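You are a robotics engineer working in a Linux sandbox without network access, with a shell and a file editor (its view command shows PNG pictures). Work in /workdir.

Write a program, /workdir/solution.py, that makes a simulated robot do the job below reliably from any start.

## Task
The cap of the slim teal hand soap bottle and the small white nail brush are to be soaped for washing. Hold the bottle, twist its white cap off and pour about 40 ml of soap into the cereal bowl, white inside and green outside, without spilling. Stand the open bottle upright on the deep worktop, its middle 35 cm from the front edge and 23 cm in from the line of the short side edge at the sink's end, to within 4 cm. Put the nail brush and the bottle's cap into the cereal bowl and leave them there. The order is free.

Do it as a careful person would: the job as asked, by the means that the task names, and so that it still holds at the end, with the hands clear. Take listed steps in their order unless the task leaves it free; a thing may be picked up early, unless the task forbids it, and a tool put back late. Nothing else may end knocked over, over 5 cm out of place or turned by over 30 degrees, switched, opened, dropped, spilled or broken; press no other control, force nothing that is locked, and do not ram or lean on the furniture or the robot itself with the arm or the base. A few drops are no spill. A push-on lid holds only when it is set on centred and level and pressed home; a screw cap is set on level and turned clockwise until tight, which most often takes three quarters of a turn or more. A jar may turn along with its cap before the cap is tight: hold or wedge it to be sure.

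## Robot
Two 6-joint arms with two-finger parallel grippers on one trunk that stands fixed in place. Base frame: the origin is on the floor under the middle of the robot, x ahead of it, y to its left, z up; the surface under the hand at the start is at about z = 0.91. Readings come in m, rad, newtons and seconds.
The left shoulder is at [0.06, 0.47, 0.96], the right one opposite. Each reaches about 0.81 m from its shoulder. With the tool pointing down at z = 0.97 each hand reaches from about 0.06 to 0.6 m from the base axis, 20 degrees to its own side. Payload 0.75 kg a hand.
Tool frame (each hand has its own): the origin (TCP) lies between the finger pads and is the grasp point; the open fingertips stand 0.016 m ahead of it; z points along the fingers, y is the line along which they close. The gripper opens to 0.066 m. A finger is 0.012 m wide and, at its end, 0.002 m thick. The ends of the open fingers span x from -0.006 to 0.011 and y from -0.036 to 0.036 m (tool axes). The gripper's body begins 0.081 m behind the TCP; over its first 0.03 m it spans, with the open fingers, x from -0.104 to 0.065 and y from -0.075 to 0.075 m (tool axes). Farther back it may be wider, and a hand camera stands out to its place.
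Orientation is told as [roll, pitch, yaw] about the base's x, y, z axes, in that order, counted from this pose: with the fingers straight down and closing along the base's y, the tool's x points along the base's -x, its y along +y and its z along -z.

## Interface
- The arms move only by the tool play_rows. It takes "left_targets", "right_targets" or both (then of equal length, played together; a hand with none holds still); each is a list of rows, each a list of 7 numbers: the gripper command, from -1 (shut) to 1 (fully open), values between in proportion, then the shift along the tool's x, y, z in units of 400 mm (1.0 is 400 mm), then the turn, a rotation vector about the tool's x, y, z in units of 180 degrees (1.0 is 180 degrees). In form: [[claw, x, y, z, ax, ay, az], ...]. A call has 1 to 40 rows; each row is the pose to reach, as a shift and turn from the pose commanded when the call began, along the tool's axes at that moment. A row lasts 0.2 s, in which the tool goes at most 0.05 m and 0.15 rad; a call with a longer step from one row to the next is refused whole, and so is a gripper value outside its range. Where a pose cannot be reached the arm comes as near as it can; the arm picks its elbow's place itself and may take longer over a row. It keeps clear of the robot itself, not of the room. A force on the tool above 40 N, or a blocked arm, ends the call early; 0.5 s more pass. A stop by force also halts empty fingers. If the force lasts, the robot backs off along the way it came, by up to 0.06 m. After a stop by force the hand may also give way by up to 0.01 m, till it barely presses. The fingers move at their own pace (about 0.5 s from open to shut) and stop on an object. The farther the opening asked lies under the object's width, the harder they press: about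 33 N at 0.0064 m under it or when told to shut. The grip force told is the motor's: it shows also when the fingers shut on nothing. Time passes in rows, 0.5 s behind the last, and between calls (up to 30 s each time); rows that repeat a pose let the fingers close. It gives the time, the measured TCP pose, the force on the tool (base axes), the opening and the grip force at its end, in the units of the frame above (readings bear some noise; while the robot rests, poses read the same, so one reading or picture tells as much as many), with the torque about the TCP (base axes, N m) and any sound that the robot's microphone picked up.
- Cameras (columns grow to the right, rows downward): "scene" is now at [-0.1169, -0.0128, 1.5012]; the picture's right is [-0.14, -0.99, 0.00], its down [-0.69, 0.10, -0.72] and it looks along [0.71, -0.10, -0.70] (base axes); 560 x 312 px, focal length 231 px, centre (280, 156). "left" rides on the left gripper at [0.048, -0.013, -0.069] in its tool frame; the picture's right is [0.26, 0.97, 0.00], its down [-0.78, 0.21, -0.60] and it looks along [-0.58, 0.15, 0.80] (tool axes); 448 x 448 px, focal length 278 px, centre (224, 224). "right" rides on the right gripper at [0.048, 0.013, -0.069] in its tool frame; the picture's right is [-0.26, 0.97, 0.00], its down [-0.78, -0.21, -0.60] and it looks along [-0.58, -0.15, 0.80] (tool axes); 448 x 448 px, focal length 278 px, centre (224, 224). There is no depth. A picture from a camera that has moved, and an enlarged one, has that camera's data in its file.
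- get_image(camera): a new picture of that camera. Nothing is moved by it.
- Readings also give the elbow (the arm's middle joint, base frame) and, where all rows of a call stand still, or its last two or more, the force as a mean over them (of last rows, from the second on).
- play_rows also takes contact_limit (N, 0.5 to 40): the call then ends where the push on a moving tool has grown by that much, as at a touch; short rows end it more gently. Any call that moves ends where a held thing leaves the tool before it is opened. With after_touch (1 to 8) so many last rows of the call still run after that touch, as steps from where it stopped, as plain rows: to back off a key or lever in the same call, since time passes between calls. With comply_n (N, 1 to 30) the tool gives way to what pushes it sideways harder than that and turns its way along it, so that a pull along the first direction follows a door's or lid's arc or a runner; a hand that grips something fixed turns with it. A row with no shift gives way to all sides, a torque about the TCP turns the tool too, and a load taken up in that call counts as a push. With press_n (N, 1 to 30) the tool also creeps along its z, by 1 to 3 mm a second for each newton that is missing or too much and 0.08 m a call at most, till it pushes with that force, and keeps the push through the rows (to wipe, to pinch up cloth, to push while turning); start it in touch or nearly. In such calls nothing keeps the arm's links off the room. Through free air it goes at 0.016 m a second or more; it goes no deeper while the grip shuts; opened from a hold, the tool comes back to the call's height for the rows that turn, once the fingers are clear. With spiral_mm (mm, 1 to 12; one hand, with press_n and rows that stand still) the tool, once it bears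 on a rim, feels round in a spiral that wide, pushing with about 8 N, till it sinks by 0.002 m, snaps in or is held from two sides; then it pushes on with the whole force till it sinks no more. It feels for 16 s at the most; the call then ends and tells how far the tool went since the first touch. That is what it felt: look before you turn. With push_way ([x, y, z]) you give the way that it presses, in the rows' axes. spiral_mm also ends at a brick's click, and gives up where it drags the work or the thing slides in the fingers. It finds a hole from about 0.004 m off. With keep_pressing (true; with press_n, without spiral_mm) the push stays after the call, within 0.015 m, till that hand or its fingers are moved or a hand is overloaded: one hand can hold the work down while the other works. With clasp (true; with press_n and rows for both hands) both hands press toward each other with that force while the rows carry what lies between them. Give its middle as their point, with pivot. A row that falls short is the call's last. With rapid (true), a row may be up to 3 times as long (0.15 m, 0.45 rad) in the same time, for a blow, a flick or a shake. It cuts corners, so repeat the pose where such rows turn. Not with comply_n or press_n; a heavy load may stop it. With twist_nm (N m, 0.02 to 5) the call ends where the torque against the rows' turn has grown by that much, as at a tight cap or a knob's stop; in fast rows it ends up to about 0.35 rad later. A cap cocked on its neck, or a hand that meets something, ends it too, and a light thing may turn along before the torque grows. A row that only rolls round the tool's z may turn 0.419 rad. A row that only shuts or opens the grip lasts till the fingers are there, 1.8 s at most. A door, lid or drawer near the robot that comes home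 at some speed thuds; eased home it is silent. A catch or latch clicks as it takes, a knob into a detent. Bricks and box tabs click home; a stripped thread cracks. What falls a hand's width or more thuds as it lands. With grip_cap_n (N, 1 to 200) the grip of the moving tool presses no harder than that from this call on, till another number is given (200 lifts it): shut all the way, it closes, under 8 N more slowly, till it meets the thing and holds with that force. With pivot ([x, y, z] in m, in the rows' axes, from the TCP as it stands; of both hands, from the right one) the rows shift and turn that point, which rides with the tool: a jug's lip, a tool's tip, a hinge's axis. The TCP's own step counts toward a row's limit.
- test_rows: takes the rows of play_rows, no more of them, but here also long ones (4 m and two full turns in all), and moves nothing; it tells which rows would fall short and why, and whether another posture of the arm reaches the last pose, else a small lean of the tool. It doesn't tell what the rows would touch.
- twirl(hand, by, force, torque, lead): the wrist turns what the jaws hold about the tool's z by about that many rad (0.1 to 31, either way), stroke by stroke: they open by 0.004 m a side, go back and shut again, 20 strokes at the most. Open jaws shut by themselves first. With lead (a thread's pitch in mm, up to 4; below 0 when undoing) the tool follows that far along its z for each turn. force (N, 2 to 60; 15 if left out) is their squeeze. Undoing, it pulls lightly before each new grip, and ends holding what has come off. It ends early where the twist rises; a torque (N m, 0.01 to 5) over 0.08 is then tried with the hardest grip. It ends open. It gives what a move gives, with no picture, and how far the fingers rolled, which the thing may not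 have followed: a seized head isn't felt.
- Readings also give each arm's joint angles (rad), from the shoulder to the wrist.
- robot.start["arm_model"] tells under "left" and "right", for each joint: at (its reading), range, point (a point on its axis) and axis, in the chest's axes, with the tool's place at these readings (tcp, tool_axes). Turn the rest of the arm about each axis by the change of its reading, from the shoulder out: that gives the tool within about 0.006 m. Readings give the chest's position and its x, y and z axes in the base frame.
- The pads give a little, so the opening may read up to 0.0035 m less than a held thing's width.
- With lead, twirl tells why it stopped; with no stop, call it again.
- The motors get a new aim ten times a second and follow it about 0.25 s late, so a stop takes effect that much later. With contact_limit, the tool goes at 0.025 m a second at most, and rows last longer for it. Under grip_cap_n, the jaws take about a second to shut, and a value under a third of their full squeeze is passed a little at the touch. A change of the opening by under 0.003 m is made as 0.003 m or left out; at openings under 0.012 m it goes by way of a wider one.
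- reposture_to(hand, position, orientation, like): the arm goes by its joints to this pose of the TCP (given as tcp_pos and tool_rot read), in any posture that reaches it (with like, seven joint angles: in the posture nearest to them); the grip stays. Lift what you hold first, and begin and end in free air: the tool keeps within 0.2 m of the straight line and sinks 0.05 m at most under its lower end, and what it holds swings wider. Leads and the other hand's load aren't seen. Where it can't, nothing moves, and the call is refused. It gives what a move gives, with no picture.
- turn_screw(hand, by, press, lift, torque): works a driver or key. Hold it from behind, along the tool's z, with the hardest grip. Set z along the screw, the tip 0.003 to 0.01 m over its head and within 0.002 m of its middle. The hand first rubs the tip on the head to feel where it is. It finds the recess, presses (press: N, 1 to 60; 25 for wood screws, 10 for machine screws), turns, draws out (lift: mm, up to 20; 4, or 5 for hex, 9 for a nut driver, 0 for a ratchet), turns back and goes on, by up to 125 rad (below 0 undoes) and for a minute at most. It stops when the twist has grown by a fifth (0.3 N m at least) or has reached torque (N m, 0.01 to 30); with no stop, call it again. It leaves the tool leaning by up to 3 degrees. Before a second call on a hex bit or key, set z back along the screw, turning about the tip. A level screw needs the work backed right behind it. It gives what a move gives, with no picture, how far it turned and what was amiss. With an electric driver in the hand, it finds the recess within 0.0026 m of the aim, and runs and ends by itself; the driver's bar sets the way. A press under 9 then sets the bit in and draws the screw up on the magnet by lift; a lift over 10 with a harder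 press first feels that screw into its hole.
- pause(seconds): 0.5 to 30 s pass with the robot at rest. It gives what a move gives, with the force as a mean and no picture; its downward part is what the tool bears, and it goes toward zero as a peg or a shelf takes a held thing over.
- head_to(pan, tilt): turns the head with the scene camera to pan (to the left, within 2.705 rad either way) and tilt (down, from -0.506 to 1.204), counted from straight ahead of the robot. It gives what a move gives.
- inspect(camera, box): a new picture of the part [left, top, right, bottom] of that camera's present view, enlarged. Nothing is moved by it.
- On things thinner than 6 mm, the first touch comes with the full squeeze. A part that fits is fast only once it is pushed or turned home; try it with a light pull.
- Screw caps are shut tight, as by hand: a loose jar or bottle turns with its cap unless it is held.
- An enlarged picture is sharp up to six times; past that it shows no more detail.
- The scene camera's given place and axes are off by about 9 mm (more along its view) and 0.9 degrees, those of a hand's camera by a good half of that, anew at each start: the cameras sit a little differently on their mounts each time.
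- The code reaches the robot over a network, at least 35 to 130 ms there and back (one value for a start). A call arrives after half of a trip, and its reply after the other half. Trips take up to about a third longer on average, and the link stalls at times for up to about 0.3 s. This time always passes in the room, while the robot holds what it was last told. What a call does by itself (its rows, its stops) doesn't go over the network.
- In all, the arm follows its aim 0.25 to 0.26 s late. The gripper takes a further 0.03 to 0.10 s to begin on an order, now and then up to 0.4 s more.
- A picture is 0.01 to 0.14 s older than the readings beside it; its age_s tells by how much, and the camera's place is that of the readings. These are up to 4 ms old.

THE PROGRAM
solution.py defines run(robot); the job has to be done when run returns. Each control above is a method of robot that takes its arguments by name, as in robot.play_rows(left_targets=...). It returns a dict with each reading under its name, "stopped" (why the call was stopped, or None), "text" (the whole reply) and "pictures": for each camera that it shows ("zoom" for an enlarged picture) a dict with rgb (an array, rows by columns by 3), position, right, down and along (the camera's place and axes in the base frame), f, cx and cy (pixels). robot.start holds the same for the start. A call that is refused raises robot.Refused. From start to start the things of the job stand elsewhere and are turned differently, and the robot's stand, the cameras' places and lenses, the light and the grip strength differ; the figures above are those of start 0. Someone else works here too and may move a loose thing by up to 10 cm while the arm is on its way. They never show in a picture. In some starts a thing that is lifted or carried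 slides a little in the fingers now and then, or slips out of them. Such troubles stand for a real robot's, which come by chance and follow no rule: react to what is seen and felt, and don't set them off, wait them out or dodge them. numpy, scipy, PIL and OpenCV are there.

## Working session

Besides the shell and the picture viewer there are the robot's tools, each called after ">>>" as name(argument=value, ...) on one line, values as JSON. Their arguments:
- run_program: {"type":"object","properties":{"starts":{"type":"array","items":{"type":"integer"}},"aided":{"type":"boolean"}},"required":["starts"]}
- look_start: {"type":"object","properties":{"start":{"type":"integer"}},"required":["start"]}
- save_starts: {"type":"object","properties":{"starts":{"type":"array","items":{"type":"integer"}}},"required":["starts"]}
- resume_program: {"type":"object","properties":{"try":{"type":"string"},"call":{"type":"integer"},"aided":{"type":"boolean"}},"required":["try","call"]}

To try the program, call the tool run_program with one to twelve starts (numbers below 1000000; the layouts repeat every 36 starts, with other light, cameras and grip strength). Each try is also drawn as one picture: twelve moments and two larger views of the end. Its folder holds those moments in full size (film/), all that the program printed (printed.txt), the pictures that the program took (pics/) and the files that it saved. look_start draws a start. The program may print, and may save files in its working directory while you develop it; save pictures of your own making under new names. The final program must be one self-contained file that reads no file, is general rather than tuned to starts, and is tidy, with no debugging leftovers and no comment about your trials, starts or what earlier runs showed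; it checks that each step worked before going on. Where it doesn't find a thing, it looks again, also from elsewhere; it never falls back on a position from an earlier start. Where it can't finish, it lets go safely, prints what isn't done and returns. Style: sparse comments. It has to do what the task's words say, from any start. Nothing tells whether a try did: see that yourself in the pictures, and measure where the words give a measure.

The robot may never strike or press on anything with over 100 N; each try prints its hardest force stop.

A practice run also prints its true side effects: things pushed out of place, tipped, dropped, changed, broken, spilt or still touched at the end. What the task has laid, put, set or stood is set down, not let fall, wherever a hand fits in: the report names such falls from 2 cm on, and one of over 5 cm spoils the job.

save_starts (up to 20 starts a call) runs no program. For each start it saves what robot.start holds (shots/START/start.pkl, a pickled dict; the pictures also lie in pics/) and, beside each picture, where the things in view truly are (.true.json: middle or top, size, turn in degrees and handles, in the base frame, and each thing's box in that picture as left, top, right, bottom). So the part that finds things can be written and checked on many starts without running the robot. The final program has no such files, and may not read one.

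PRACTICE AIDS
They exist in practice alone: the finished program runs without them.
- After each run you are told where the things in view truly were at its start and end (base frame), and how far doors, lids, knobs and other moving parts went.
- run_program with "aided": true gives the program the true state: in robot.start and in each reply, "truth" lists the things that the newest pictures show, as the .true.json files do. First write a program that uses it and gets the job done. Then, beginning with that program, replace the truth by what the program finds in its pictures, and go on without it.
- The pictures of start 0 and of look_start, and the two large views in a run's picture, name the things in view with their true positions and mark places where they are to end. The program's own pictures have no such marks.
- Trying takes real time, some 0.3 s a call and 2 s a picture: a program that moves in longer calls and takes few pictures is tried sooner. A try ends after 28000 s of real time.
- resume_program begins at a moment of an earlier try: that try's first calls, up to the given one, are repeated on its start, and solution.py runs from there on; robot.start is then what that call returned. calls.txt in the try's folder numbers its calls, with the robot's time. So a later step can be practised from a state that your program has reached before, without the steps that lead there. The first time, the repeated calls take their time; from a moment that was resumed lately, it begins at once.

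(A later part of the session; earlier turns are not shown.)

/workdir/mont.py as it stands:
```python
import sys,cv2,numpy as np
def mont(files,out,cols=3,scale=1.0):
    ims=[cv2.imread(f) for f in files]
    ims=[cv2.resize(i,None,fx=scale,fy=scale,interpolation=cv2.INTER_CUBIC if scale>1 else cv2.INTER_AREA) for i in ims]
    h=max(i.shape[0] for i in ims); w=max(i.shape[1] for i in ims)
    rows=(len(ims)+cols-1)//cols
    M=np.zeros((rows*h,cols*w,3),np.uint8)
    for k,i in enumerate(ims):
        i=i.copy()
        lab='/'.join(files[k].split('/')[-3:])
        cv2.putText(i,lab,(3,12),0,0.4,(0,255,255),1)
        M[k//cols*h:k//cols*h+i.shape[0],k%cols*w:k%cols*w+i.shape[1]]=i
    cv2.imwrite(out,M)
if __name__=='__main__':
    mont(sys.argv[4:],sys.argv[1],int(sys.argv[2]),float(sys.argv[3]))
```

View /workdir/v/a.png

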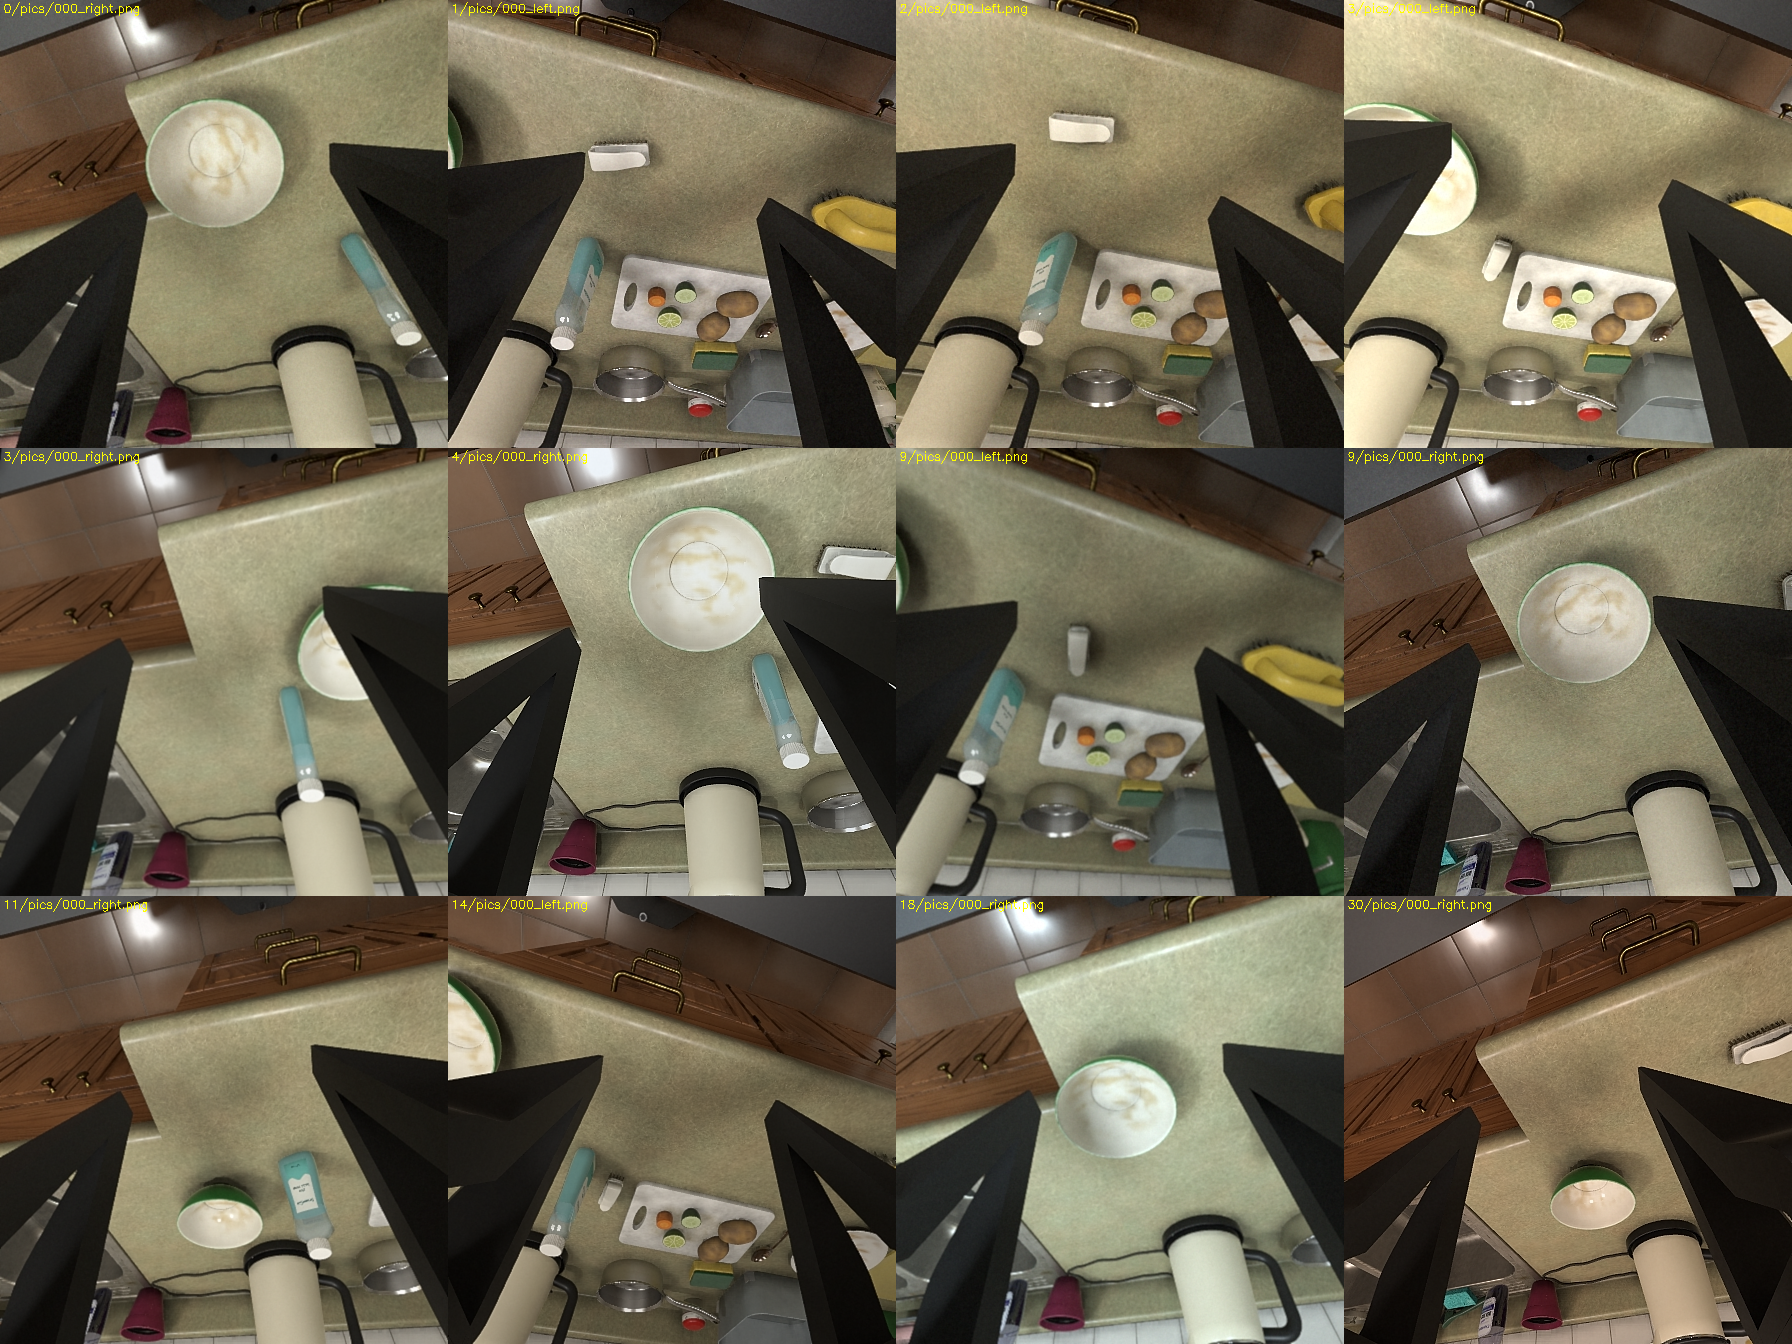

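>>> look_start(start=5)

```text
time_s: 0.0
left_tcp_pos: [0.3004, 0.47, 1.1578]
left_tool_rot: [0.0, 0.007, 0.0]
left_contact_force: [-0.6, 0.9, -0.5]
left_moment: [0.0, -0.01, -0.03]
left_width: 0.066
left_grip_force: 0.1
left_joint angles: [0.002, -0.335, 0.0, 1.585, 0.0, 1.901, 0.0]
left_elbow: [0.0171, 0.47, 1.2631]
right_tcp_pos: [0.273, -0.2257, 1.1859]
right_tool_rot: [-0.007, 0.005, 0.0]
right_contact_force: [0.2, -0.2, -0.8]
right_moment: [0.0, 0.01, 0.0]
right_width: 0.066
right_grip_force: 0.1
right_joint angles: [0.853, -0.023, 0.0, 1.166, 0.002, 2.007, 0.852]
right_elbow: [0.0952, -0.4299, 1.261]
chest position: [-0.0001, 0.0, 0.9599]
chest axes: [[1.0, 0.0, 0.0], [0.0, 1.0, 0.0], [0.0, 0.0, 1.0]]
head pan, tilt: [-0.077, 0.747]
pictures: runs/003_start5/pics/000_scene.png, runs/003_start5/pics/000_right.png, runs/003_start5/pics/000_left.png
```

```bash
cd /workdir; python3 mont.py v/a.png 1 2.5 runs/003_start5/pics/000_scene.png; ls runs runs/003_start5
cat > lst2.py <<'E'
import json,pickle,numpy as np
import matplotlib
E
python3 lst2.py; python3 -c "import mujoco" ; python3 -c "import sklearn"; python3 -c "import torch"; which gcc g++ cc
```

```text
runs:
003_start5

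runs/003_start5:
picsTraceback (most recent call last):
  File "/workdir/lst2.py", line 2, in <module>
    import matplotlib
ModuleNotFoundError: No module named 'matplotlib'
Traceback (most recent call last):
  File "<string>", line 1, in <module>
    import sklearn
ModuleNotFoundError: No module named 'sklearn'
Traceback (most recent call last):
  File "<string>", line 1, in <module>
    import torch
ModuleNotFoundError: No module named 'torch'
which: no gcc in (/usr/local/sbin:/usr/local/bin:/usr/sbin:/usr/bin:/sbin:/bin)
which: no g++ in (/usr/local/sbin:/usr/local/bin:/usr/sbin:/usr/bin:/sbin:/bin)
which: no cc in (/usr/local/sbin:/usr/local/bin:/usr/sbin:/usr/bin:/sbin:/bin)
```

View /workdir/v/a.png

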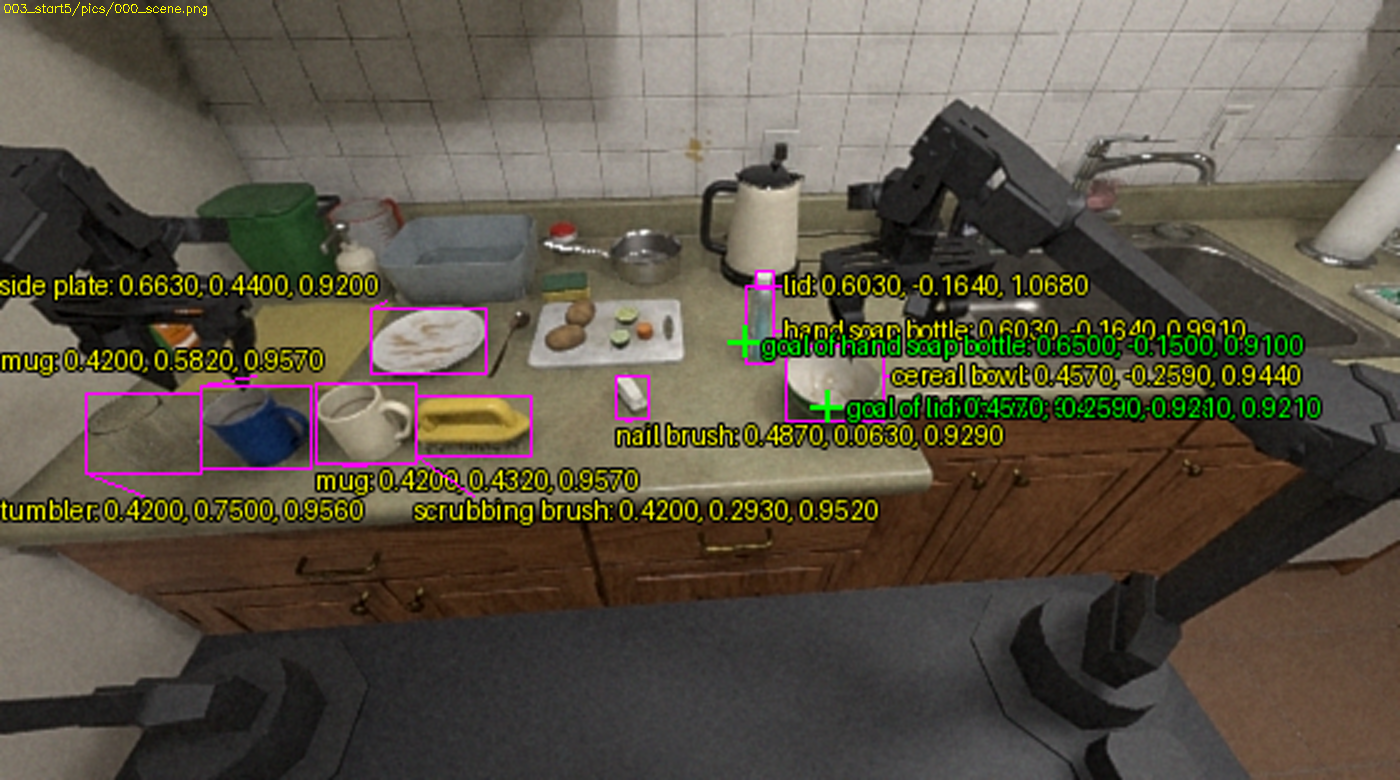

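```bash
cd /workdir; cat > lay.py <<'E'
import json,pickle,numpy as np,cv2
L={}
allth={}
for i in range(36):
    th={}; al=[]
    for c in ('scene','left','right'):
        for t in json.load(open(f'shots/{i}/pics/000_{c}.true.json'))['things']:
            th.setdefault(t['name'],t); al.append(t)
    if 'deep worktop' in th: top=np.array(th['deep worktop']['top'][:2])
    else: top=np.array([0.64,0.52])
    cor=top-[0.39,0.65]
    L[i]=dict(corner=cor,bottle=th['hand soap bottle']['centre'][:2],byaw=th['hand soap bottle']['yaw'],bowl=th['cereal bowl']['centre'][:2],brush=th['nail brush']['centre'][:2],nyaw=th['nail brush']['yaw'])
    for t in al:
        if 'centre' in t and t['name'] not in ('hand soap bottle','cereal bowl','nail brush','lid'):
            allth[(t['name'],tuple(np.round(np.array(t['centre'][:2])-cor,2)))]=t
pickle.dump(L,open('layouts.pkl','wb'))
for k,t in sorted(allth.items()): print(k[0],[float(a) for a in k[1]],t['size'],t['yaw'])
S=1400
im=np.full((900,1300,3),255,np.uint8)
P=lambda p:(int(1100-p[1]*S),int(830-p[0]*S))
cv2.line(im,P((0,0)),P((0,0.8)),(0,0,0));cv2.line(im,P((0,0)),P((0.2,0)),(0,0,0))
def box(c,s,yaw,col):
    a=np.radians(yaw);u=np.array([np.cos(a),np.sin(a)]);v=np.array([-u[1],u[0]])
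    cv2.polylines(im,[np.array([P(c+u*s[0]/2*i+v*s[1]/2*j) for i,j in((1,1),(1,-1),(-1,-1),(-1,1))])],True,col)
for k,t in allth.items(): box(np.array(k[1]),t['size'],t['yaw'],(128,128,128)); cv2.putText(im,k[0],P(k[1]),0,0.4,(0,0,0))
for i,l in L.items():
    c=l['corner']
    box(l['bottle']-c,(0.06,0.033),l['byaw'],(200,150,0)); cv2.putText(im,str(i),P(l['bottle']-c),0,0.4,(200,150,0))
    box(l['brush']-c,(0.072,0.028),l['nyaw'],(0,0,200)); cv2.putText(im,str(i),P(l['brush']-c),0,0.4,(0,0,200))
    cv2.circle(im,P(l['bowl']-c),int(0.075*S),(0,180,0)); cv2.putText(im,str(i),P(l['bowl']-c),0,0.4,(0,120,0))
    b=np.array(l['bottle']);w=np.array(l['bowl']);n=np.array(l['brush']);g=c+[0.35,0.23]
    d=lambda p:(round(float(np.hypot(*(p-[0.06,0.47]))),2),round(float(np.hypot(*(p-[0.06,-0.47]))),2))
    az=lambda p,s:np.degrees(np.arctan2(p[1]-s,p[0]-0.06))
    rel=lambda s:int((l['byaw']-az(b,s)+90)%180-90)
    print(i,np.round(c,2),'bottle',d(b),'relyaw',rel(0.47),rel(-0.47),'bowl',d(w),'brush',d(n),'goal',d(g),'b-w %.2f b-n %.2f w-n %.2f g-w %.2f g-n %.2f'%tuple(np.linalg.norm(x) for x in (b-w,b-n,w-n,g-w,g-n)))
cv2.drawMarker(im,P((0.35,0.23)),(255,0,255))
cv2.imwrite('v/a.png',im)
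E
python3 lay.py
```

```text
carrot top [0.35, 0.42] [0.033, 0.033, 0.024] -90.0
cucumber end [0.32, 0.46] [0.038, 0.038, 0.025] -90.0
cucumber end [0.33, 0.46] [0.038, 0.038, 0.025] -90.0
cucumber end [0.33, 0.47] [0.038, 0.038, 0.025] -90.0
mug [0.12, 0.81] [0.116, 0.078, 0.095] -90.0
mug [0.12, 0.96] [0.116, 0.078, 0.095] -90.0
potato [0.34, 0.56] [0.076, 0.052, 0.036] -70.0
potato [0.34, 0.57] [0.076, 0.052, 0.036] -70.0
potato [0.41, 0.55] [0.076, 0.052, 0.036] -20.0
scrubbing brush [0.12, 0.67] [0.163, 0.063, 0.084] -90.0
side plate [0.36, 0.82] [0.2, 0.197, 0.02] -90.0
spoon [0.36, 0.68] [0.189, 0.039, 0.018] -10.0
squeezed lime half [0.4, 0.46] [0.047, 0.047, 0.023] -90.0
tumbler [0.12, 1.13] [0.08, 0.078, 0.092] -90.0Traceback (most recent call last):
  File "/workdir/lay.py", line 17, in <module>
    for k,t in sorted(allth.items()): print(k[0],[float(a) for a in k[1]],t['size'],t['yaw'])
                                                                          ~^^^^^^^^
KeyError: 'size'
```

View /workdir/v/a.png

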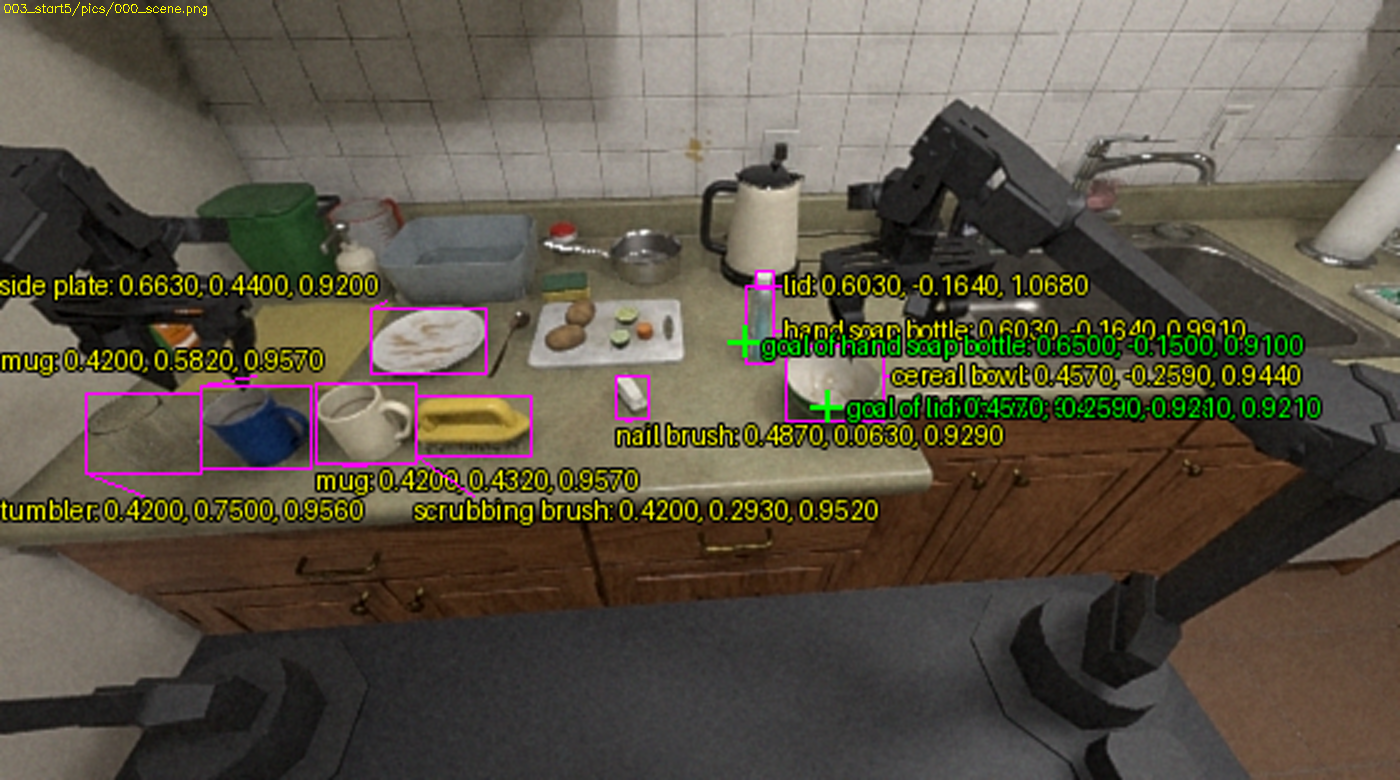

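```bash
cd /workdir; sed -i "s/if 'centre' in t and t/if 'size' in t and 'centre' in t and t/" lay.py; python3 lay.py | tail -36
```

```text
0 [ 0.25 -0.23] bottle (0.67, 0.7) relyaw 71 -14 bowl (0.68, 0.43) brush (0.46, 0.81) goal (0.72, 0.72) b-w 0.27 b-n 0.24 w-n 0.40 g-w 0.29 g-n 0.28
1 [ 0.25 -0.23] bottle (0.62, 0.72) relyaw 62 -26 bowl (0.69, 0.45) brush (0.48, 0.64) goal (0.72, 0.72) b-w 0.27 b-n 0.18 w-n 0.24 g-w 0.27 g-n 0.26
2 [ 0.25 -0.13] bottle (0.57, 0.79) relyaw -8 85 bowl (0.73, 0.65) brush (0.42, 0.7) goal (0.65, 0.79) b-w 0.22 b-n 0.19 w-n 0.31 g-w 0.16 g-n 0.26
3 [ 0.25 -0.23] bottle (0.74, 0.6) relyaw 53 -35 bowl (0.6, 0.57) brush (0.62, 0.74) goal (0.72, 0.72) b-w 0.15 b-n 0.19 w-n 0.17 g-w 0.19 g-n 0.10
4 [ 0.25 -0.38] bottle (0.75, 0.58) relyaw 54 -35 bowl (0.73, 0.4) brush (0.59, 0.54) goal (0.82, 0.63) b-w 0.18 b-n 0.17 w-n 0.17 g-w 0.25 g-n 0.26
5 [ 0.3  -0.38] bottle (0.83, 0.62) relyaw 63 -15 bowl (0.83, 0.45) brush (0.59, 0.68) goal (0.86, 0.67) b-w 0.17 b-n 0.25 w-n 0.32 g-w 0.22 g-n 0.27
6 [ 0.25 -0.33] bottle (0.7, 0.67) relyaw 45 -41 bowl (0.78, 0.42) brush (0.43, 0.71) goal (0.79, 0.65) b-w 0.26 b-n 0.27 w-n 0.41 g-w 0.24 g-n 0.35
7 [ 0.3  -0.28] bottle (0.72, 0.72) relyaw -10 87 bowl (0.69, 0.49) brush (0.48, 0.69) goal (0.79, 0.72) b-w 0.23 b-n 0.24 w-n 0.26 g-w 0.26 g-n 0.31
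8 [ 0.25 -0.13] bottle (0.58, 0.8) relyaw 63 -20 bowl (0.56, 0.53) brush (0.41, 0.72) goal (0.65, 0.79) b-w 0.28 b-n 0.21 w-n 0.20 g-w 0.29 g-n 0.26
9 [ 0.25 -0.23] bottle (0.63, 0.7) relyaw 76 -12 bowl (0.66, 0.46) brush (0.5, 0.71) goal (0.72, 0.72) b-w 0.24 b-n 0.13 w-n 0.27 g-w 0.27 g-n 0.22
10 [ 0.25 -0.13] bottle (0.57, 0.81) relyaw -68 28 bowl (0.53, 0.6) brush (0.37, 0.86) goal (0.65, 0.79) b-w 0.22 b-n 0.22 w-n 0.28 g-w 0.23 g-n 0.30
11 [ 0.3  -0.28] bottle (0.74, 0.64) relyaw -27 67 bowl (0.89, 0.63) brush (0.49, 0.82) goal (0.79, 0.72) b-w 0.16 b-n 0.31 w-n 0.46 g-w 0.16 g-n 0.32
12 [ 0.3  -0.28] bottle (0.69, 0.72) relyaw -18 77 bowl (0.69, 0.51) brush (0.47, 0.73) goal (0.79, 0.72) b-w 0.20 b-n 0.22 w-n 0.28 g-w 0.23 g-n 0.32
13 [ 0.3  -0.33] bottle (0.77, 0.67) relyaw -38 60 bowl (0.77, 0.45) brush (0.6, 0.65) goal (0.82, 0.7) b-w 0.22 b-n 0.17 w-n 0.25 g-w 0.25 g-n 0.22
14 [ 0.3  -0.18] bottle (0.64, 0.74) relyaw 45 -40 bowl (0.66, 0.48) brush (0.65, 0.82) goal (0.72, 0.79) b-w 0.26 b-n 0.08 w-n 0.34 g-w 0.32 g-n 0.08
15 [ 0.25 -0.33] bottle (0.72, 0.61) relyaw 49 -39 bowl (0.82, 0.46) brush (0.6, 0.55) goal (0.79, 0.65) b-w 0.18 b-n 0.15 w-n 0.23 g-w 0.20 g-n 0.22
16 [ 0.3  -0.28] bottle (0.74, 0.68) relyaw 87 4 bowl (0.71, 0.49) brush (0.45, 0.69) goal (0.79, 0.72) b-w 0.19 b-n 0.29 w-n 0.29 g-w 0.24 g-n 0.34
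17 [ 0.25 -0.33] bottle (0.75, 0.63) relyaw 40 -44 bowl (0.68, 0.47) brush (0.5, 0.67) goal (0.79, 0.65) b-w 0.18 b-n 0.25 w-n 0.23 g-w 0.22 g-n 0.29
18 [ 0.25 -0.23] bottle (0.61, 0.7) relyaw -47 41 bowl (0.72, 0.47) brush (0.51, 0.77) goal (0.72, 0.72) b-w 0.24 b-n 0.11 w-n 0.33 g-w 0.24 g-n 0.21
19 [ 0.25 -0.23] bottle (0.62, 0.72) relyaw 3 -85 bowl (0.73, 0.51) brush (0.44, 0.77) goal (0.72, 0.72) b-w 0.23 b-n 0.18 w-n 0.36 g-w 0.21 g-n 0.28
20 [ 0.25 -0.23] bottle (0.73, 0.64) relyaw 89 2 bowl (0.69, 0.42) brush (0.39, 0.78) goal (0.72, 0.72) b-w 0.23 b-n 0.36 w-n 0.41 g-w 0.30 g-n 0.33
21 [ 0.25 -0.03] bottle (0.56, 0.8) relyaw 48 -36 bowl (0.5, 0.65) brush (0.49, 0.84) goal (0.6, 0.86) b-w 0.18 b-n 0.09 w-n 0.19 g-w 0.24 g-n 0.12
22 [ 0.25 -0.33] bottle (0.71, 0.6) relyaw -43 45 bowl (0.73, 0.41) brush (0.55, 0.63) goal (0.79, 0.65) b-w 0.20 b-n 0.17 w-n 0.26 g-w 0.26 g-n 0.24
23 [ 0.25 -0.13] bottle (0.58, 0.74) relyaw -34 55 bowl (0.7, 0.62) brush (0.35, 0.84) goal (0.65, 0.79) b-w 0.17 b-n 0.25 w-n 0.40 g-w 0.18 g-n 0.31
24 [ 0.3  -0.38] bottle (0.84, 0.61) relyaw -71 29 bowl (0.8, 0.42) brush (0.59, 0.52) goal (0.86, 0.67) b-w 0.19 b-n 0.28 w-n 0.21 g-w 0.25 g-n 0.31
25 [ 0.25 -0.13] bottle (0.58, 0.78) relyaw 41 -44 bowl (0.5, 0.63) brush (0.36, 0.82) goal (0.65, 0.79) b-w 0.18 b-n 0.22 w-n 0.21 g-w 0.23 g-n 0.29
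26 [ 0.3  -0.08] bottle (0.59, 0.84) relyaw 69 -10 bowl (0.71, 0.71) brush (0.43, 0.82) goal (0.67, 0.86) b-w 0.19 b-n 0.16 w-n 0.30 g-w 0.16 g-n 0.24
27 [ 0.25 -0.23] bottle (0.62, 0.7) relyaw 34 -56 bowl (0.64, 0.5) brush (0.48, 0.78) goal (0.72, 0.72) b-w 0.19 b-n 0.16 w-n 0.29 g-w 0.23 g-n 0.25
28 [ 0.3  -0.08] bottle (0.57, 0.84) relyaw -64 34 bowl (0.58, 0.59) brush (0.4, 0.82) goal (0.67, 0.86) b-w 0.26 b-n 0.17 w-n 0.27 g-w 0.29 g-n 0.27
29 [ 0.3  -0.28] bottle (0.7, 0.71) relyaw -7 89 bowl (0.76, 0.52) brush (0.48, 0.7) goal (0.79, 0.72) b-w 0.19 b-n 0.22 w-n 0.31 g-w 0.20 g-n 0.31
30 [ 0.3  -0.28] bottle (0.72, 0.72) relyaw -66 31 bowl (0.87, 0.6) brush (0.53, 0.65) goal (0.79, 0.72) b-w 0.22 b-n 0.20 w-n 0.34 g-w 0.17 g-n 0.26
31 [ 0.25 -0.33] bottle (0.75, 0.61) relyaw -68 25 bowl (0.72, 0.42) brush (0.45, 0.73) goal (0.79, 0.65) b-w 0.20 b-n 0.31 w-n 0.35 g-w 0.25 g-n 0.34
32 [ 0.25 -0.33] bottle (0.79, 0.57) relyaw 79 -6 bowl (0.73, 0.42) brush (0.63, 0.6) goal (0.79, 0.65) b-w 0.16 b-n 0.16 w-n 0.19 g-w 0.24 g-n 0.17
33 [ 0.25 -0.33] bottle (0.76, 0.62) relyaw 63 -21 bowl (0.72, 0.41) brush (0.51, 0.64) goal (0.79, 0.65) b-w 0.22 b-n 0.25 w-n 0.27 g-w 0.26 g-n 0.28
34 [ 0.25 -0.13] bottle (0.59, 0.73) relyaw -6 83 bowl (0.68, 0.65) brush (0.34, 0.78) goal (0.65, 0.79) b-w 0.13 b-n 0.25 w-n 0.36 g-w 0.15 g-n 0.32
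35 [ 0.25 -0.13] bottle (0.57, 0.8) relyaw 25 -58 bowl (0.61, 0.61) brush (0.36, 0.81) goal (0.65, 0.79) b-w 0.19 b-n 0.21 w-n 0.29 g-w 0.18 g-n 0.29
```

View /workdir/v/a.png

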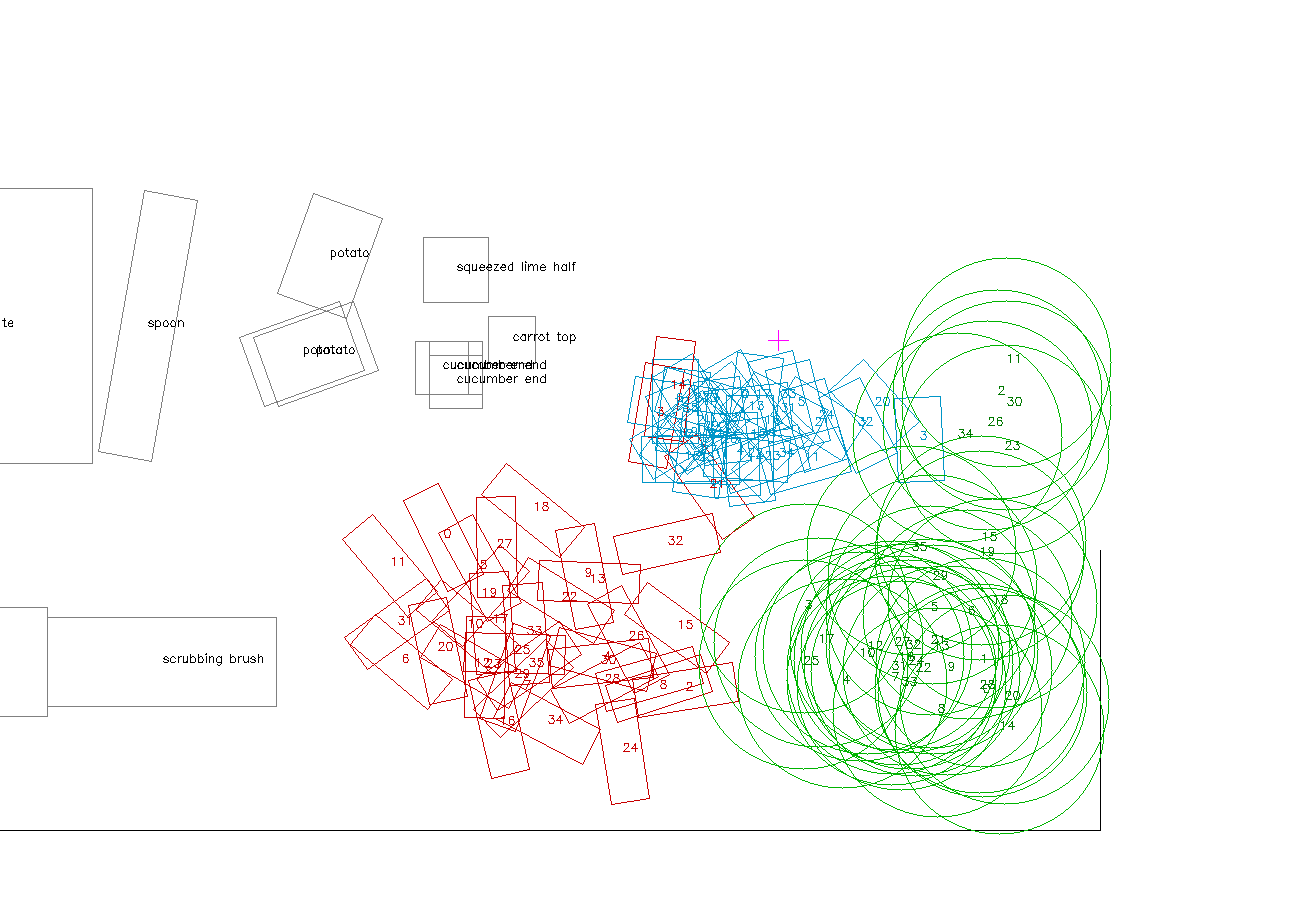

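```bash
cd /workdir; cat > solution.py <<'E'
import numpy as np, time, os, json, cv2
def run(robot):
    print(os.getcwd(), os.listdir('.'))
    print([m for m in dir(robot) if not m.startswith('_')])
    print(json.dumps(robot.start.get('truth'))[:3000])
    t=time.time()
    r=robot.play_rows(right_targets=[[1,0,-0.1*k,0,0,0,0] for k in range(1,7)])
    print(time.time()-t, r.keys(), list(r['pictures'])); print(r['text'])
    r=robot.test_rows(right_targets=[[1,-0.5,0,0,0,0,0],[1,-1.5,0,0,0,0,0]])
    print(r)
    t=time.time()
    r=robot.head_to(pan=0.0,tilt=0.75); print(time.time()-t, list(r['pictures'])); print(r['text'])
    t=time.time()
    r=robot.get_image(camera='scene'); print(time.time()-t, r.keys()); print(r['text'])
    p=r['pictures']['scene']
    def proj(P):
        d=np.array(P)-p['position']; z=d@p['along']
        return p['cx']+p['f']*(d@p['right'])/z, p['cy']+p['f']*(d@p['down'])/z
    for P,h in (([0.559,0.026,0.991],32),([0.348,-0.146,0.944],40),([0.459,0.239,0.929],25),([0.45,0,0.95],100)):
        u,v=proj(P)
        t=time.time()
        r=robot.inspect(camera='scene',box=[int(u-h),int(v-h),int(u+h),int(v+h)])
        z=r['pictures']['zoom']
        print(time.time()-t,{a:(b if a!='rgb' else b.shape) for a,b in z.items()}, r['text'][:300], r.get('time_s'))
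    print(json.dumps(r.get('truth'))[:2000])
    r=robot.reposture_to(hand='right',position=[0.44,-0.11,1.08],orientation=[0,-1.2,0.85]); print(r['text'])
    r=robot.get_image(camera='right')
    r=robot.inspect(camera='right',box=[100,0,350,250])
    z=r['pictures']['zoom']
    print({a:(b if a!='rgb' else b.shape) for a,b in z.items()})
    r=robot.reposture_to(hand='left',position=[0.40,0.27,1.04],orientation=[0,0,0]); print(r['text'])
    r=robot.get_image(camera='left')
    r=robot.get_image(camera='scene')
    r=robot.pause(seconds=1); print(r['text'])
E
```

```text
(no output)
```

>>> run_program(starts=[0], aided=true)

```text
start 0: the program ran to its end; ended at 11 s after 15 calls; force stops 0; side effects: none; picture: runs/004_start0/film.png
truly, at the start (base frame, m): hand soap bottle middle [0.559, 0.026, 0.991], turned -150.0 degrees; cereal bowl middle [0.348, -0.146, 0.944], turned -174.0 degrees; deep worktop top [0.64, 0.42, 0.91], turned -90.0 degrees; nail brush middle [0.459, 0.239, 0.929], turned -154.0 degrees; lid middle [0.559, 0.026, 1.068], turned -150.0 degrees; scrubbing brush middle [0.37, 0.443, 0.952], turned -90.0 degrees; mug middle [0.37, 0.582, 0.957], turned -90.0 degrees; mug middle [0.37, 0.732, 0.957], turned -90.0 degrees; potato middle [0.585, 0.335, 0.939], turned -70.0 degrees; side plate middle [0.613, 0.59, 0.92], turned -90.0 degrees; spoon middle [0.605, 0.447, 0.919], turned -10.0 degrees; cucumber end middle [0.575, 0.235, 0.933], turned -90.0 degrees; potato middle [0.66, 0.315, 0.939], turned -20.0 degrees
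truly, at the end (base frame, m): hand soap bottle middle [0.559, 0.026, 0.991], turned -150.0 degrees; cereal bowl middle [0.348, -0.146, 0.944], turned -174.0 degrees; deep worktop top [0.64, 0.42, 0.91], turned -90.0 degrees; nail brush middle [0.459, 0.239, 0.929], turned -154.0 degrees; lid middle [0.559, 0.026, 1.068], turned -150.0 degrees; scrubbing brush middle [0.37, 0.443, 0.952], turned -90.0 degrees; cucumber end middle [0.575, 0.235, 0.933], turned -90.0 degrees; potato middle [0.585, 0.335, 0.939], turned -70.0 degrees; carrot top middle [0.6, 0.19, 0.933], turned -90.0 degrees; plastic board middle [0.63, 0.26, 0.915], turned -90.0 degrees; squeezed lime half middle [0.65, 0.225, 0.932], turned -90.0 degrees; potato middle [0.66, 0.315, 0.939], turned -20.0 degrees; spoon middle [0.605, 0.447, 0.919], turned -10.0 degrees; mug middle [0.37, 0.582, 0.957], turned -90.0 degrees; cutlery drawer middle [0.469, 0.053, 0.758], slid to 0.0 (shut 0.0, open 0.42); side plate middle [0.613, 0.59, 0.92], turned -90.0 degrees
truly, parts that move: cutlery drawer slides from 0 (shut) to 420 (open) mm: 0 at the start, 0 to 0 on the way, 0 at the end; kettle lid turns from 0 (shut) to 82 (open) degrees: -0 at the start, -0 to -0 on the way, -0 at the end
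, 1.1581]
left_tool_rot: [-0.002, 0.009, -0.002]
left_contact_force: [-0.2, -0.8, -0.4]
left_moment: [0.04, -0.22, 0.0]
left_width: 0.0661
left_grip_force: 0.1
left_joint angles: [-0.003, -0.335, 0.0, 1.585, 0.002, 1.902, -0.005]
left_elbow: [0.0171, 0.47, 1.263]
right_tcp_pos: [0.4406, -0.1103, 1.0791]
right_tool_rot: [-0.005, -1.197, 0.859]
right_contact_force: [1.7, -1.3, 2.5]
right_moment: [0.0, 0.02, 0.27]
right_width: 0.0661
right_grip_force: 0.0
right_joint angles: [0.705, -0.002, 0.0, 1.941, 1.508, 0.136, -1.564]
right_elbow: [0.1049, -0.432, 1.26]
chest position: [-0.0, -0.0001, 0.9598]
chest axes: [[1.0, 0.0, 0.0], [0.0, 1.0, 0.0], [0.0, 0.0, 1.0]]
head pan, tilt: [0.002, 0.752]
{'position': array([ 0.3775, -0.1632,  1.0596]), 'right': array([-0.6655,  0.7082,  0.2358]), 'down': array([-0.0275, -0.339 ,  0.9404]), 'along': array([0.7459, 0.6193, 0.2451]), 'f': 497.8, 'cx': 222.2, 'cy': 401.4, 'age_s': 0.034, 'rgb': (448, 448, 3)}
time_s: 8.6
left_tcp_pos: [0.3972, 0.2732, 1.0353]
left_tool_rot: [0.007, 0.018, -0.002]
left_contact_force: [-13.6, 8.4, -6.9]
left_moment: [0.12, 0.26, -0.03]
left_width: 0.0661
left_grip_force: 0.1
left_joint angles: [0.525, 0.119, 0.0, 1.506, 0.003, 1.538, 0.524]
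left_elbow: [0.1421, 0.4219, 1.2509]
right_tcp_pos: [0.4406, -0.1105, 1.0781]
right_tool_rot: [0.0, -1.196, 0.85]
right_contact_force: [0.8, -1.9, 1.2]
right_moment: [0.11, 0.08, 0.25]
right_width: 0.0661
right_grip_force: 0.0
right_joint angles: [0.707, 0.0, 0.0, 1.943, 1.508, 0.134, -1.56]
right_elbow: [0.1049, -0.432, 1.26]
chest position: [-0.0, -0.0001, 0.9598]
chest axes: [[1.0, -0.0001, 0.0], [0.0001, 1.0, 0.0], [0.0, 0.0, 1.0]]
head pan, tilt: [0.002, 0.752]
time_s: 10.6
left_tcp_pos: [0.3975, 0.2721, 1.0352]
left_tool_rot: [0.005, 0.015, -0.003]
left_contact_force: [-11.6, 7.1, -5.5]
left_mean force: [-12.4, 8.51, -5.4]
left_moment: [0.07, 0.28, -0.02]
left_width: 0.0661
left_grip_force: 0.1
left_joint angles: [0.529, 0.12, 0.0, 1.503, 0.003, 1.536, 0.524]
left_elbow: [0.1421, 0.4219, 1.2509]
right_tcp_pos: [0.4403, -0.1103, 1.0776]
right_tool_rot: [0.0, -1.194, 0.85]
right_contact_force: [-0.8, -2.6, 1.5]
right_mean force: [-0.08, -2.08, 0.94]
right_moment: [0.11, 0.1, 0.2]
right_width: 0.0661
right_grip_force: 0.0
right_joint angles: [0.707, 0.0, 0.0, 1.943, 1.508, 0.134, -1.56]
right_elbow: [0.105, -0.4311, 1.26]
chest position: [-0.0, -0.0001, 0.9598]
chest axes: [[1.0, 0.0, 0.0], [0.0, 1.0, 0.0], [0.0, 0.0, 1.0]]
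head pan, tilt: [0.002, 0.752]
```

```bash
cd /workdir; ls -R runs/004_start0 | head -70; cat runs/004_start0/calls.txt; cut -c1-900 runs/004_start0/printed.txt | grep -v "^left_\|^chest" | head -70;  python3 mont.py v/a.png 3 1 runs/004_start0/pics/*.png
```

```text
runs/004_start0:
calls.txt
film
film.png
pics
printed.txt
solution.py

runs/004_start0/film:
00_0s.png
01_0s.png
02_3s.png
03_3s.png
04_3s.png
05_9s.png
06_9s.png
07_9s.png
08_9s.png
09_9s.png
10_11s.png
11_11s.png

runs/004_start0/pics:
000_left.json
000_left.png
000_right.json
000_right.png
000_scene.json
000_scene.png
004_scene.json
004_scene.png
005_zoom.json
005_zoom.png
006_zoom.json
006_zoom.png
007_zoom.json
007_zoom.png
008_zoom.json
008_zoom.png
010_right.json
010_right.png
011_zoom.json
011_zoom.png
014_left.json
014_left.png
015_scene.json
015_scene.png
1 1.8 s play_rows
2 1.9 s test_rows
3 3.1 s head_to
4 3.3 s get_image
5 3.5 s inspect
6 3.6 s inspect
7 3.8 s inspect
8 3.9 s inspect
9 6.8 s reposture_to
10 7.0 s get_image
11 7.2 s inspect
12 8.6 s reposture_to
13 8.8 s get_image
14 8.9 s get_image
15 10.6 s pause
/workdir/runs/004_start0 ['.link', 'solution.py', 'printed.txt', 'pics']
['Refused', 'start']
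[{"name": "hand soap bottle", "centre": [0.559, 0.026, 0.991], "size": [0.06, 0.033, 0.162], "yaw": -150.0, "tilt": 0, "foot_top_z": [0.91, 1.072]}, {"name": "cereal bowl", "centre": [0.348, -0.146, 0.944], "size": [0.15, 0.148, 0.068], "yaw": -174.0, "tilt": 0, "foot_top_z": [0.91, 0.978]}, {"name": "deep worktop", "top": [0.64, 0.42, 0.91], "size": [1.26, 0.74], "yaw": -90.0}, {"name": "nail brush", "centre": [0.459, 0.239, 0.929], "size": [0.072, 0.028, 0.038], "yaw": -154.0, "tilt": 0, "foot_top_z": [0.91, 0.948]}, {"name": "lid", "centre": [0.559, 0.026, 1.068], "size": [0.027, 0.027, 0.015], "yaw": -150.0, "tilt": 0, "foot_top_z": [1.06, 1.075]}, {"name": "scrubbing brush", "centre": [0.37, 0.443, 0.952], "size": [0.163, 0.063, 0.084], "yaw": -90.0, "tilt": 0, "foot_top_z": [0.91, 0.994], "handles": [[0.37, 0.453, 0.985]]}, {"name": "mug", "centre": [0.37, 0.582, 0.957], "size": [0
2.354576587677002 dict_keys(['stopped', 'text', 'time_s', 'left_tcp_pos', 'left_tool_rot', 'left_contact_force', 'left_moment', 'left_width', 'left_grip_force', 'left_joint angles', 'left_elbow', 'right_tcp_pos', 'right_tool_rot', 'right_contact_force', 'right_moment', 'right_width', 'right_grip_force', 'right_joint angles', 'right_elbow', "right joints allow a turn about the tool's z of", 'chest position', 'chest axes', 'head pan, tilt', 'truth', 'pictures']) []
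time_s: 1.8
right_tcp_pos: [0.2727, -0.3484, 1.1845]
right_tool_rot: [-0.005, 0.009, 0.002]
right_contact_force: [9.0, 5.4, 9.2]
right_moment: [0.13, -0.28, -0.08]
right_width: 0.0661
right_grip_force: 0.0
right_joint angles: [0.52, -0.286, 0.0, 1.449, 0.0, 1.993, 0.518]
right_elbow: [0.036, -0.4839, 1.265]
right joints allow a turn about the tool's z of: [2.443, -3.491]
head pan, tilt: [-0.141, 0.771]
{'stopped': None, 'text': 'right hand would fall short: row 1, 2 (row 1: joint 5 at its end (1 is at the shoulder); short by 0.007 m and 0.0 rad; no clear posture reaches the last pose from here)', 'right hand would fall short': 'row 1, 2 (row 1: joint 5 at its end (1 is at the shoulder); short by 0.007 m and 0.0 rad; no clear posture reaches the last pose from here)', 'truth': [{'name': 'hand soap bottle', 'centre': [0.559, 0.026, 0.991], 'size': [0.06, 0.033, 0.162], 'yaw': -150.0, 'tilt': 0, 'foot_top_z': [0.91, 1.072]}, {'name': 'cereal bowl', 'centre': [0.348, -0.146, 0.944], 'size': [0.15, 0.148, 0.068], 'yaw': -174.0, 'tilt': 0, 'foot_top_z': [0.91, 0.978]}, {'name': 'deep worktop', 'top': [0.64, 0.42, 0.91], 'size': [1.26, 0.74], 'yaw': -90.0}, {'name': 'nail brush', 'centre': [0.459, 0.239, 0.929], 'size': [0.072, 0.028, 0.038], 'yaw': -154.0, 'tilt': 0, 'foot_top_z': [0.91, 0.9
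1.1846930980682373 []
time_s: 3.1
right_tcp_pos: [0.2723, -0.3498, 1.1838]
right_tool_rot: [-0.007, 0.011, -0.001]
right_contact_force: [5.5, 4.3, 3.2]
right_moment: [0.07, -0.33, -0.13]
right_width: 0.0661
right_grip_force: 0.0
right_joint angles: [0.515, -0.29, 0.0, 1.452, 0.0, 1.993, 0.515]
right_elbow: [0.035, -0.484, 1.2649]
head pan, tilt: [0.002, 0.752]
1.0367753505706787 dict_keys(['stopped', 'text', 'taken', 'truth', 'pictures'])
taken
0.6930186748504639 {'position': array([-1.1490e-01,  1.0000e-04,  1.5031e+00]), 'right': array([ 0.0013, -1.    ,  0.    ]), 'down': array([-0.6827, -0.0009, -0.7307]), 'along': array([ 0.7307,  0.0009, -0.6827]), 'f': 1127.1, 'cx': 314.1, 'cy': 273.0, 'age_s': 0.054, 'rgb': (312, 560, 3)} 4.88 times; it has an f, cx and cy of its own None
0.7276124954223633 {'position': array([-1.1490e-01,  1.0000e-04,  1.5031e+00]), 'right': array([ 0.0013, -1.    ,  0.    ]), 'down': array([-0.6827, -0.0009, -0.7307]), 'along': array([ 0.7307,  0.0009, -0.6827]), 'f': 901.7, 'cx': 96.7, 'cy': 42.9, 'age_s': 0.048, 'rgb': (312, 560, 3)} 3.90 times; it has an f, cx and cy of its own None
0.5720610618591309 {'position': array([-1.1490e-01,  1.0000e-04,  1.5031e+00]), 'right': array([ 0.0013, -1.    ,  0.    ]), 'down': array([-0.6827, -0.0009, -0.7307]), 'along': array([ 0.7307,  0.0009, -0.6827]), 'f': 1442.7, 'cx': 704.3, 'cy': 112.3, 'age_s': 0.045, 'rgb': (312, 560, 3)} 6.24 times; it has an f, cx and cy of its own None
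0.7292294502258301 {'position': array([-1.1490e-01,  1.0000e-04,  1.5031e+00]), 'right': array([ 0.0013, -1.    ,  0.    ]), 'down': array([-0.6827, -0.0009, -0.7307]), 'along': array([ 0.7307,  0.0009, -0.6827]), 'f': 360.7, 'cx': 280.0, 'cy': 148.2, 'age_s': 0.039, 'rgb': (312, 560, 3)} 1.56 times; it has an f, cx and cy of its own None
[{"name": "hand soap bottle", "centre": [0.559, 0.026, 0.991], "size": [0.06, 0.033, 0.162], "yaw": -150.0, "tilt": 0, "foot_top_z": [0.91, 1.072]}, {"name": "cereal bowl", "centre": [0.348, -0.146, 0.944], "size": [0.15, 0.148, 0.068], "yaw": -174.0, "tilt": 0, "foot_top_z": [0.91, 0.978]}, {"name": "deep worktop", "top": [0.64, 0.42, 0.91], "size": [1.26, 0.74], "yaw": -90.0}, {"name": "nail brush", "centre": [0.459, 0.239, 0.929], "size": [0.072, 0.028, 0.038], "yaw": -154.0, "tilt": 0, "foot_top_z": [0.91, 0.948]}, {"name": "lid", "centre": [0.559, 0.026, 1.068], "size": [0.027, 0.027, 0.015], "yaw": -150.0, "tilt": 0, "foot_top_z": [1.06, 1.075]}, {"name": "scrubbing brush", "centre": [0.37, 0.443, 0.952], "size": [0.163, 0.063, 0.084], "yaw": -90.0, "tilt": 0, "foot_top_z": [0.91, 0.994], "handles": [[0.37, 0.453, 0.985]]}, {"name": "mug", "centre": [0.37, 0.582, 0.957], "size": [0
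time_s: 6.8
right_tcp_pos: [0.4406, -0.1103, 1.0791]
right_tool_rot: [-0.005, -1.197, 0.859]
right_contact_force: [1.7, -1.3, 2.5]
right_moment: [0.0, 0.02, 0.27]
right_width: 0.0661
right_grip_force: 0.0
right_joint angles: [0.705, -0.002, 0.0, 1.941, 1.508, 0.136, -1.564]
right_elbow: [0.1049, -0.432, 1.26]
head pan, tilt: [0.002, 0.752]
{'position': array([ 0.3775, -0.1632,  1.0596]), 'right': array([-0.6655,  0.7082,  0.2358]), 'down': array([-0.0275, -0.339 ,  0.9404]), 'along': array([0.7459, 0.6193, 0.2451]), 'f': 497.8, 'cx': 222.2, 'cy': 401.4, 'age_s': 0.034, 'rgb': (448, 448, 3)}
time_s: 8.6
right_tcp_pos: [0.4406, -0.1105, 1.0781]
right_tool_rot: [0.0, -1.196, 0.85]
right_contact_force: [0.8, -1.9, 1.2]
right_moment: [0.11, 0.08, 0.25]
right_width: 0.0661
right_grip_force: 0.0
right_joint angles: [0.707, 0.0, 0.0, 1.943, 1.508, 0.134, -1.56]
right_elbow: [0.1049, -0.432, 1.26]
head pan, tilt: [0.002, 0.752]
time_s: 10.6
right_tcp_pos: [0.4403, -0.1103, 1.0776]
right_tool_rot: [0.0, -1.194, 0.85]
right_contact_force: [-0.8, -2.6, 1.5]
right_mean force: [-0.08, -2.08, 0.94]
right_moment: [0.11, 0.1, 0.2]
right_width: 0.0661
right_grip_force: 0.0
right_joint angles: [0.707, 0.0, 0.0, 1.943, 1.508, 0.134, -1.56]
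right_elbow: [0.105, -0.4311, 1.26]
head pan, tilt: [0.002, 0.752]
```

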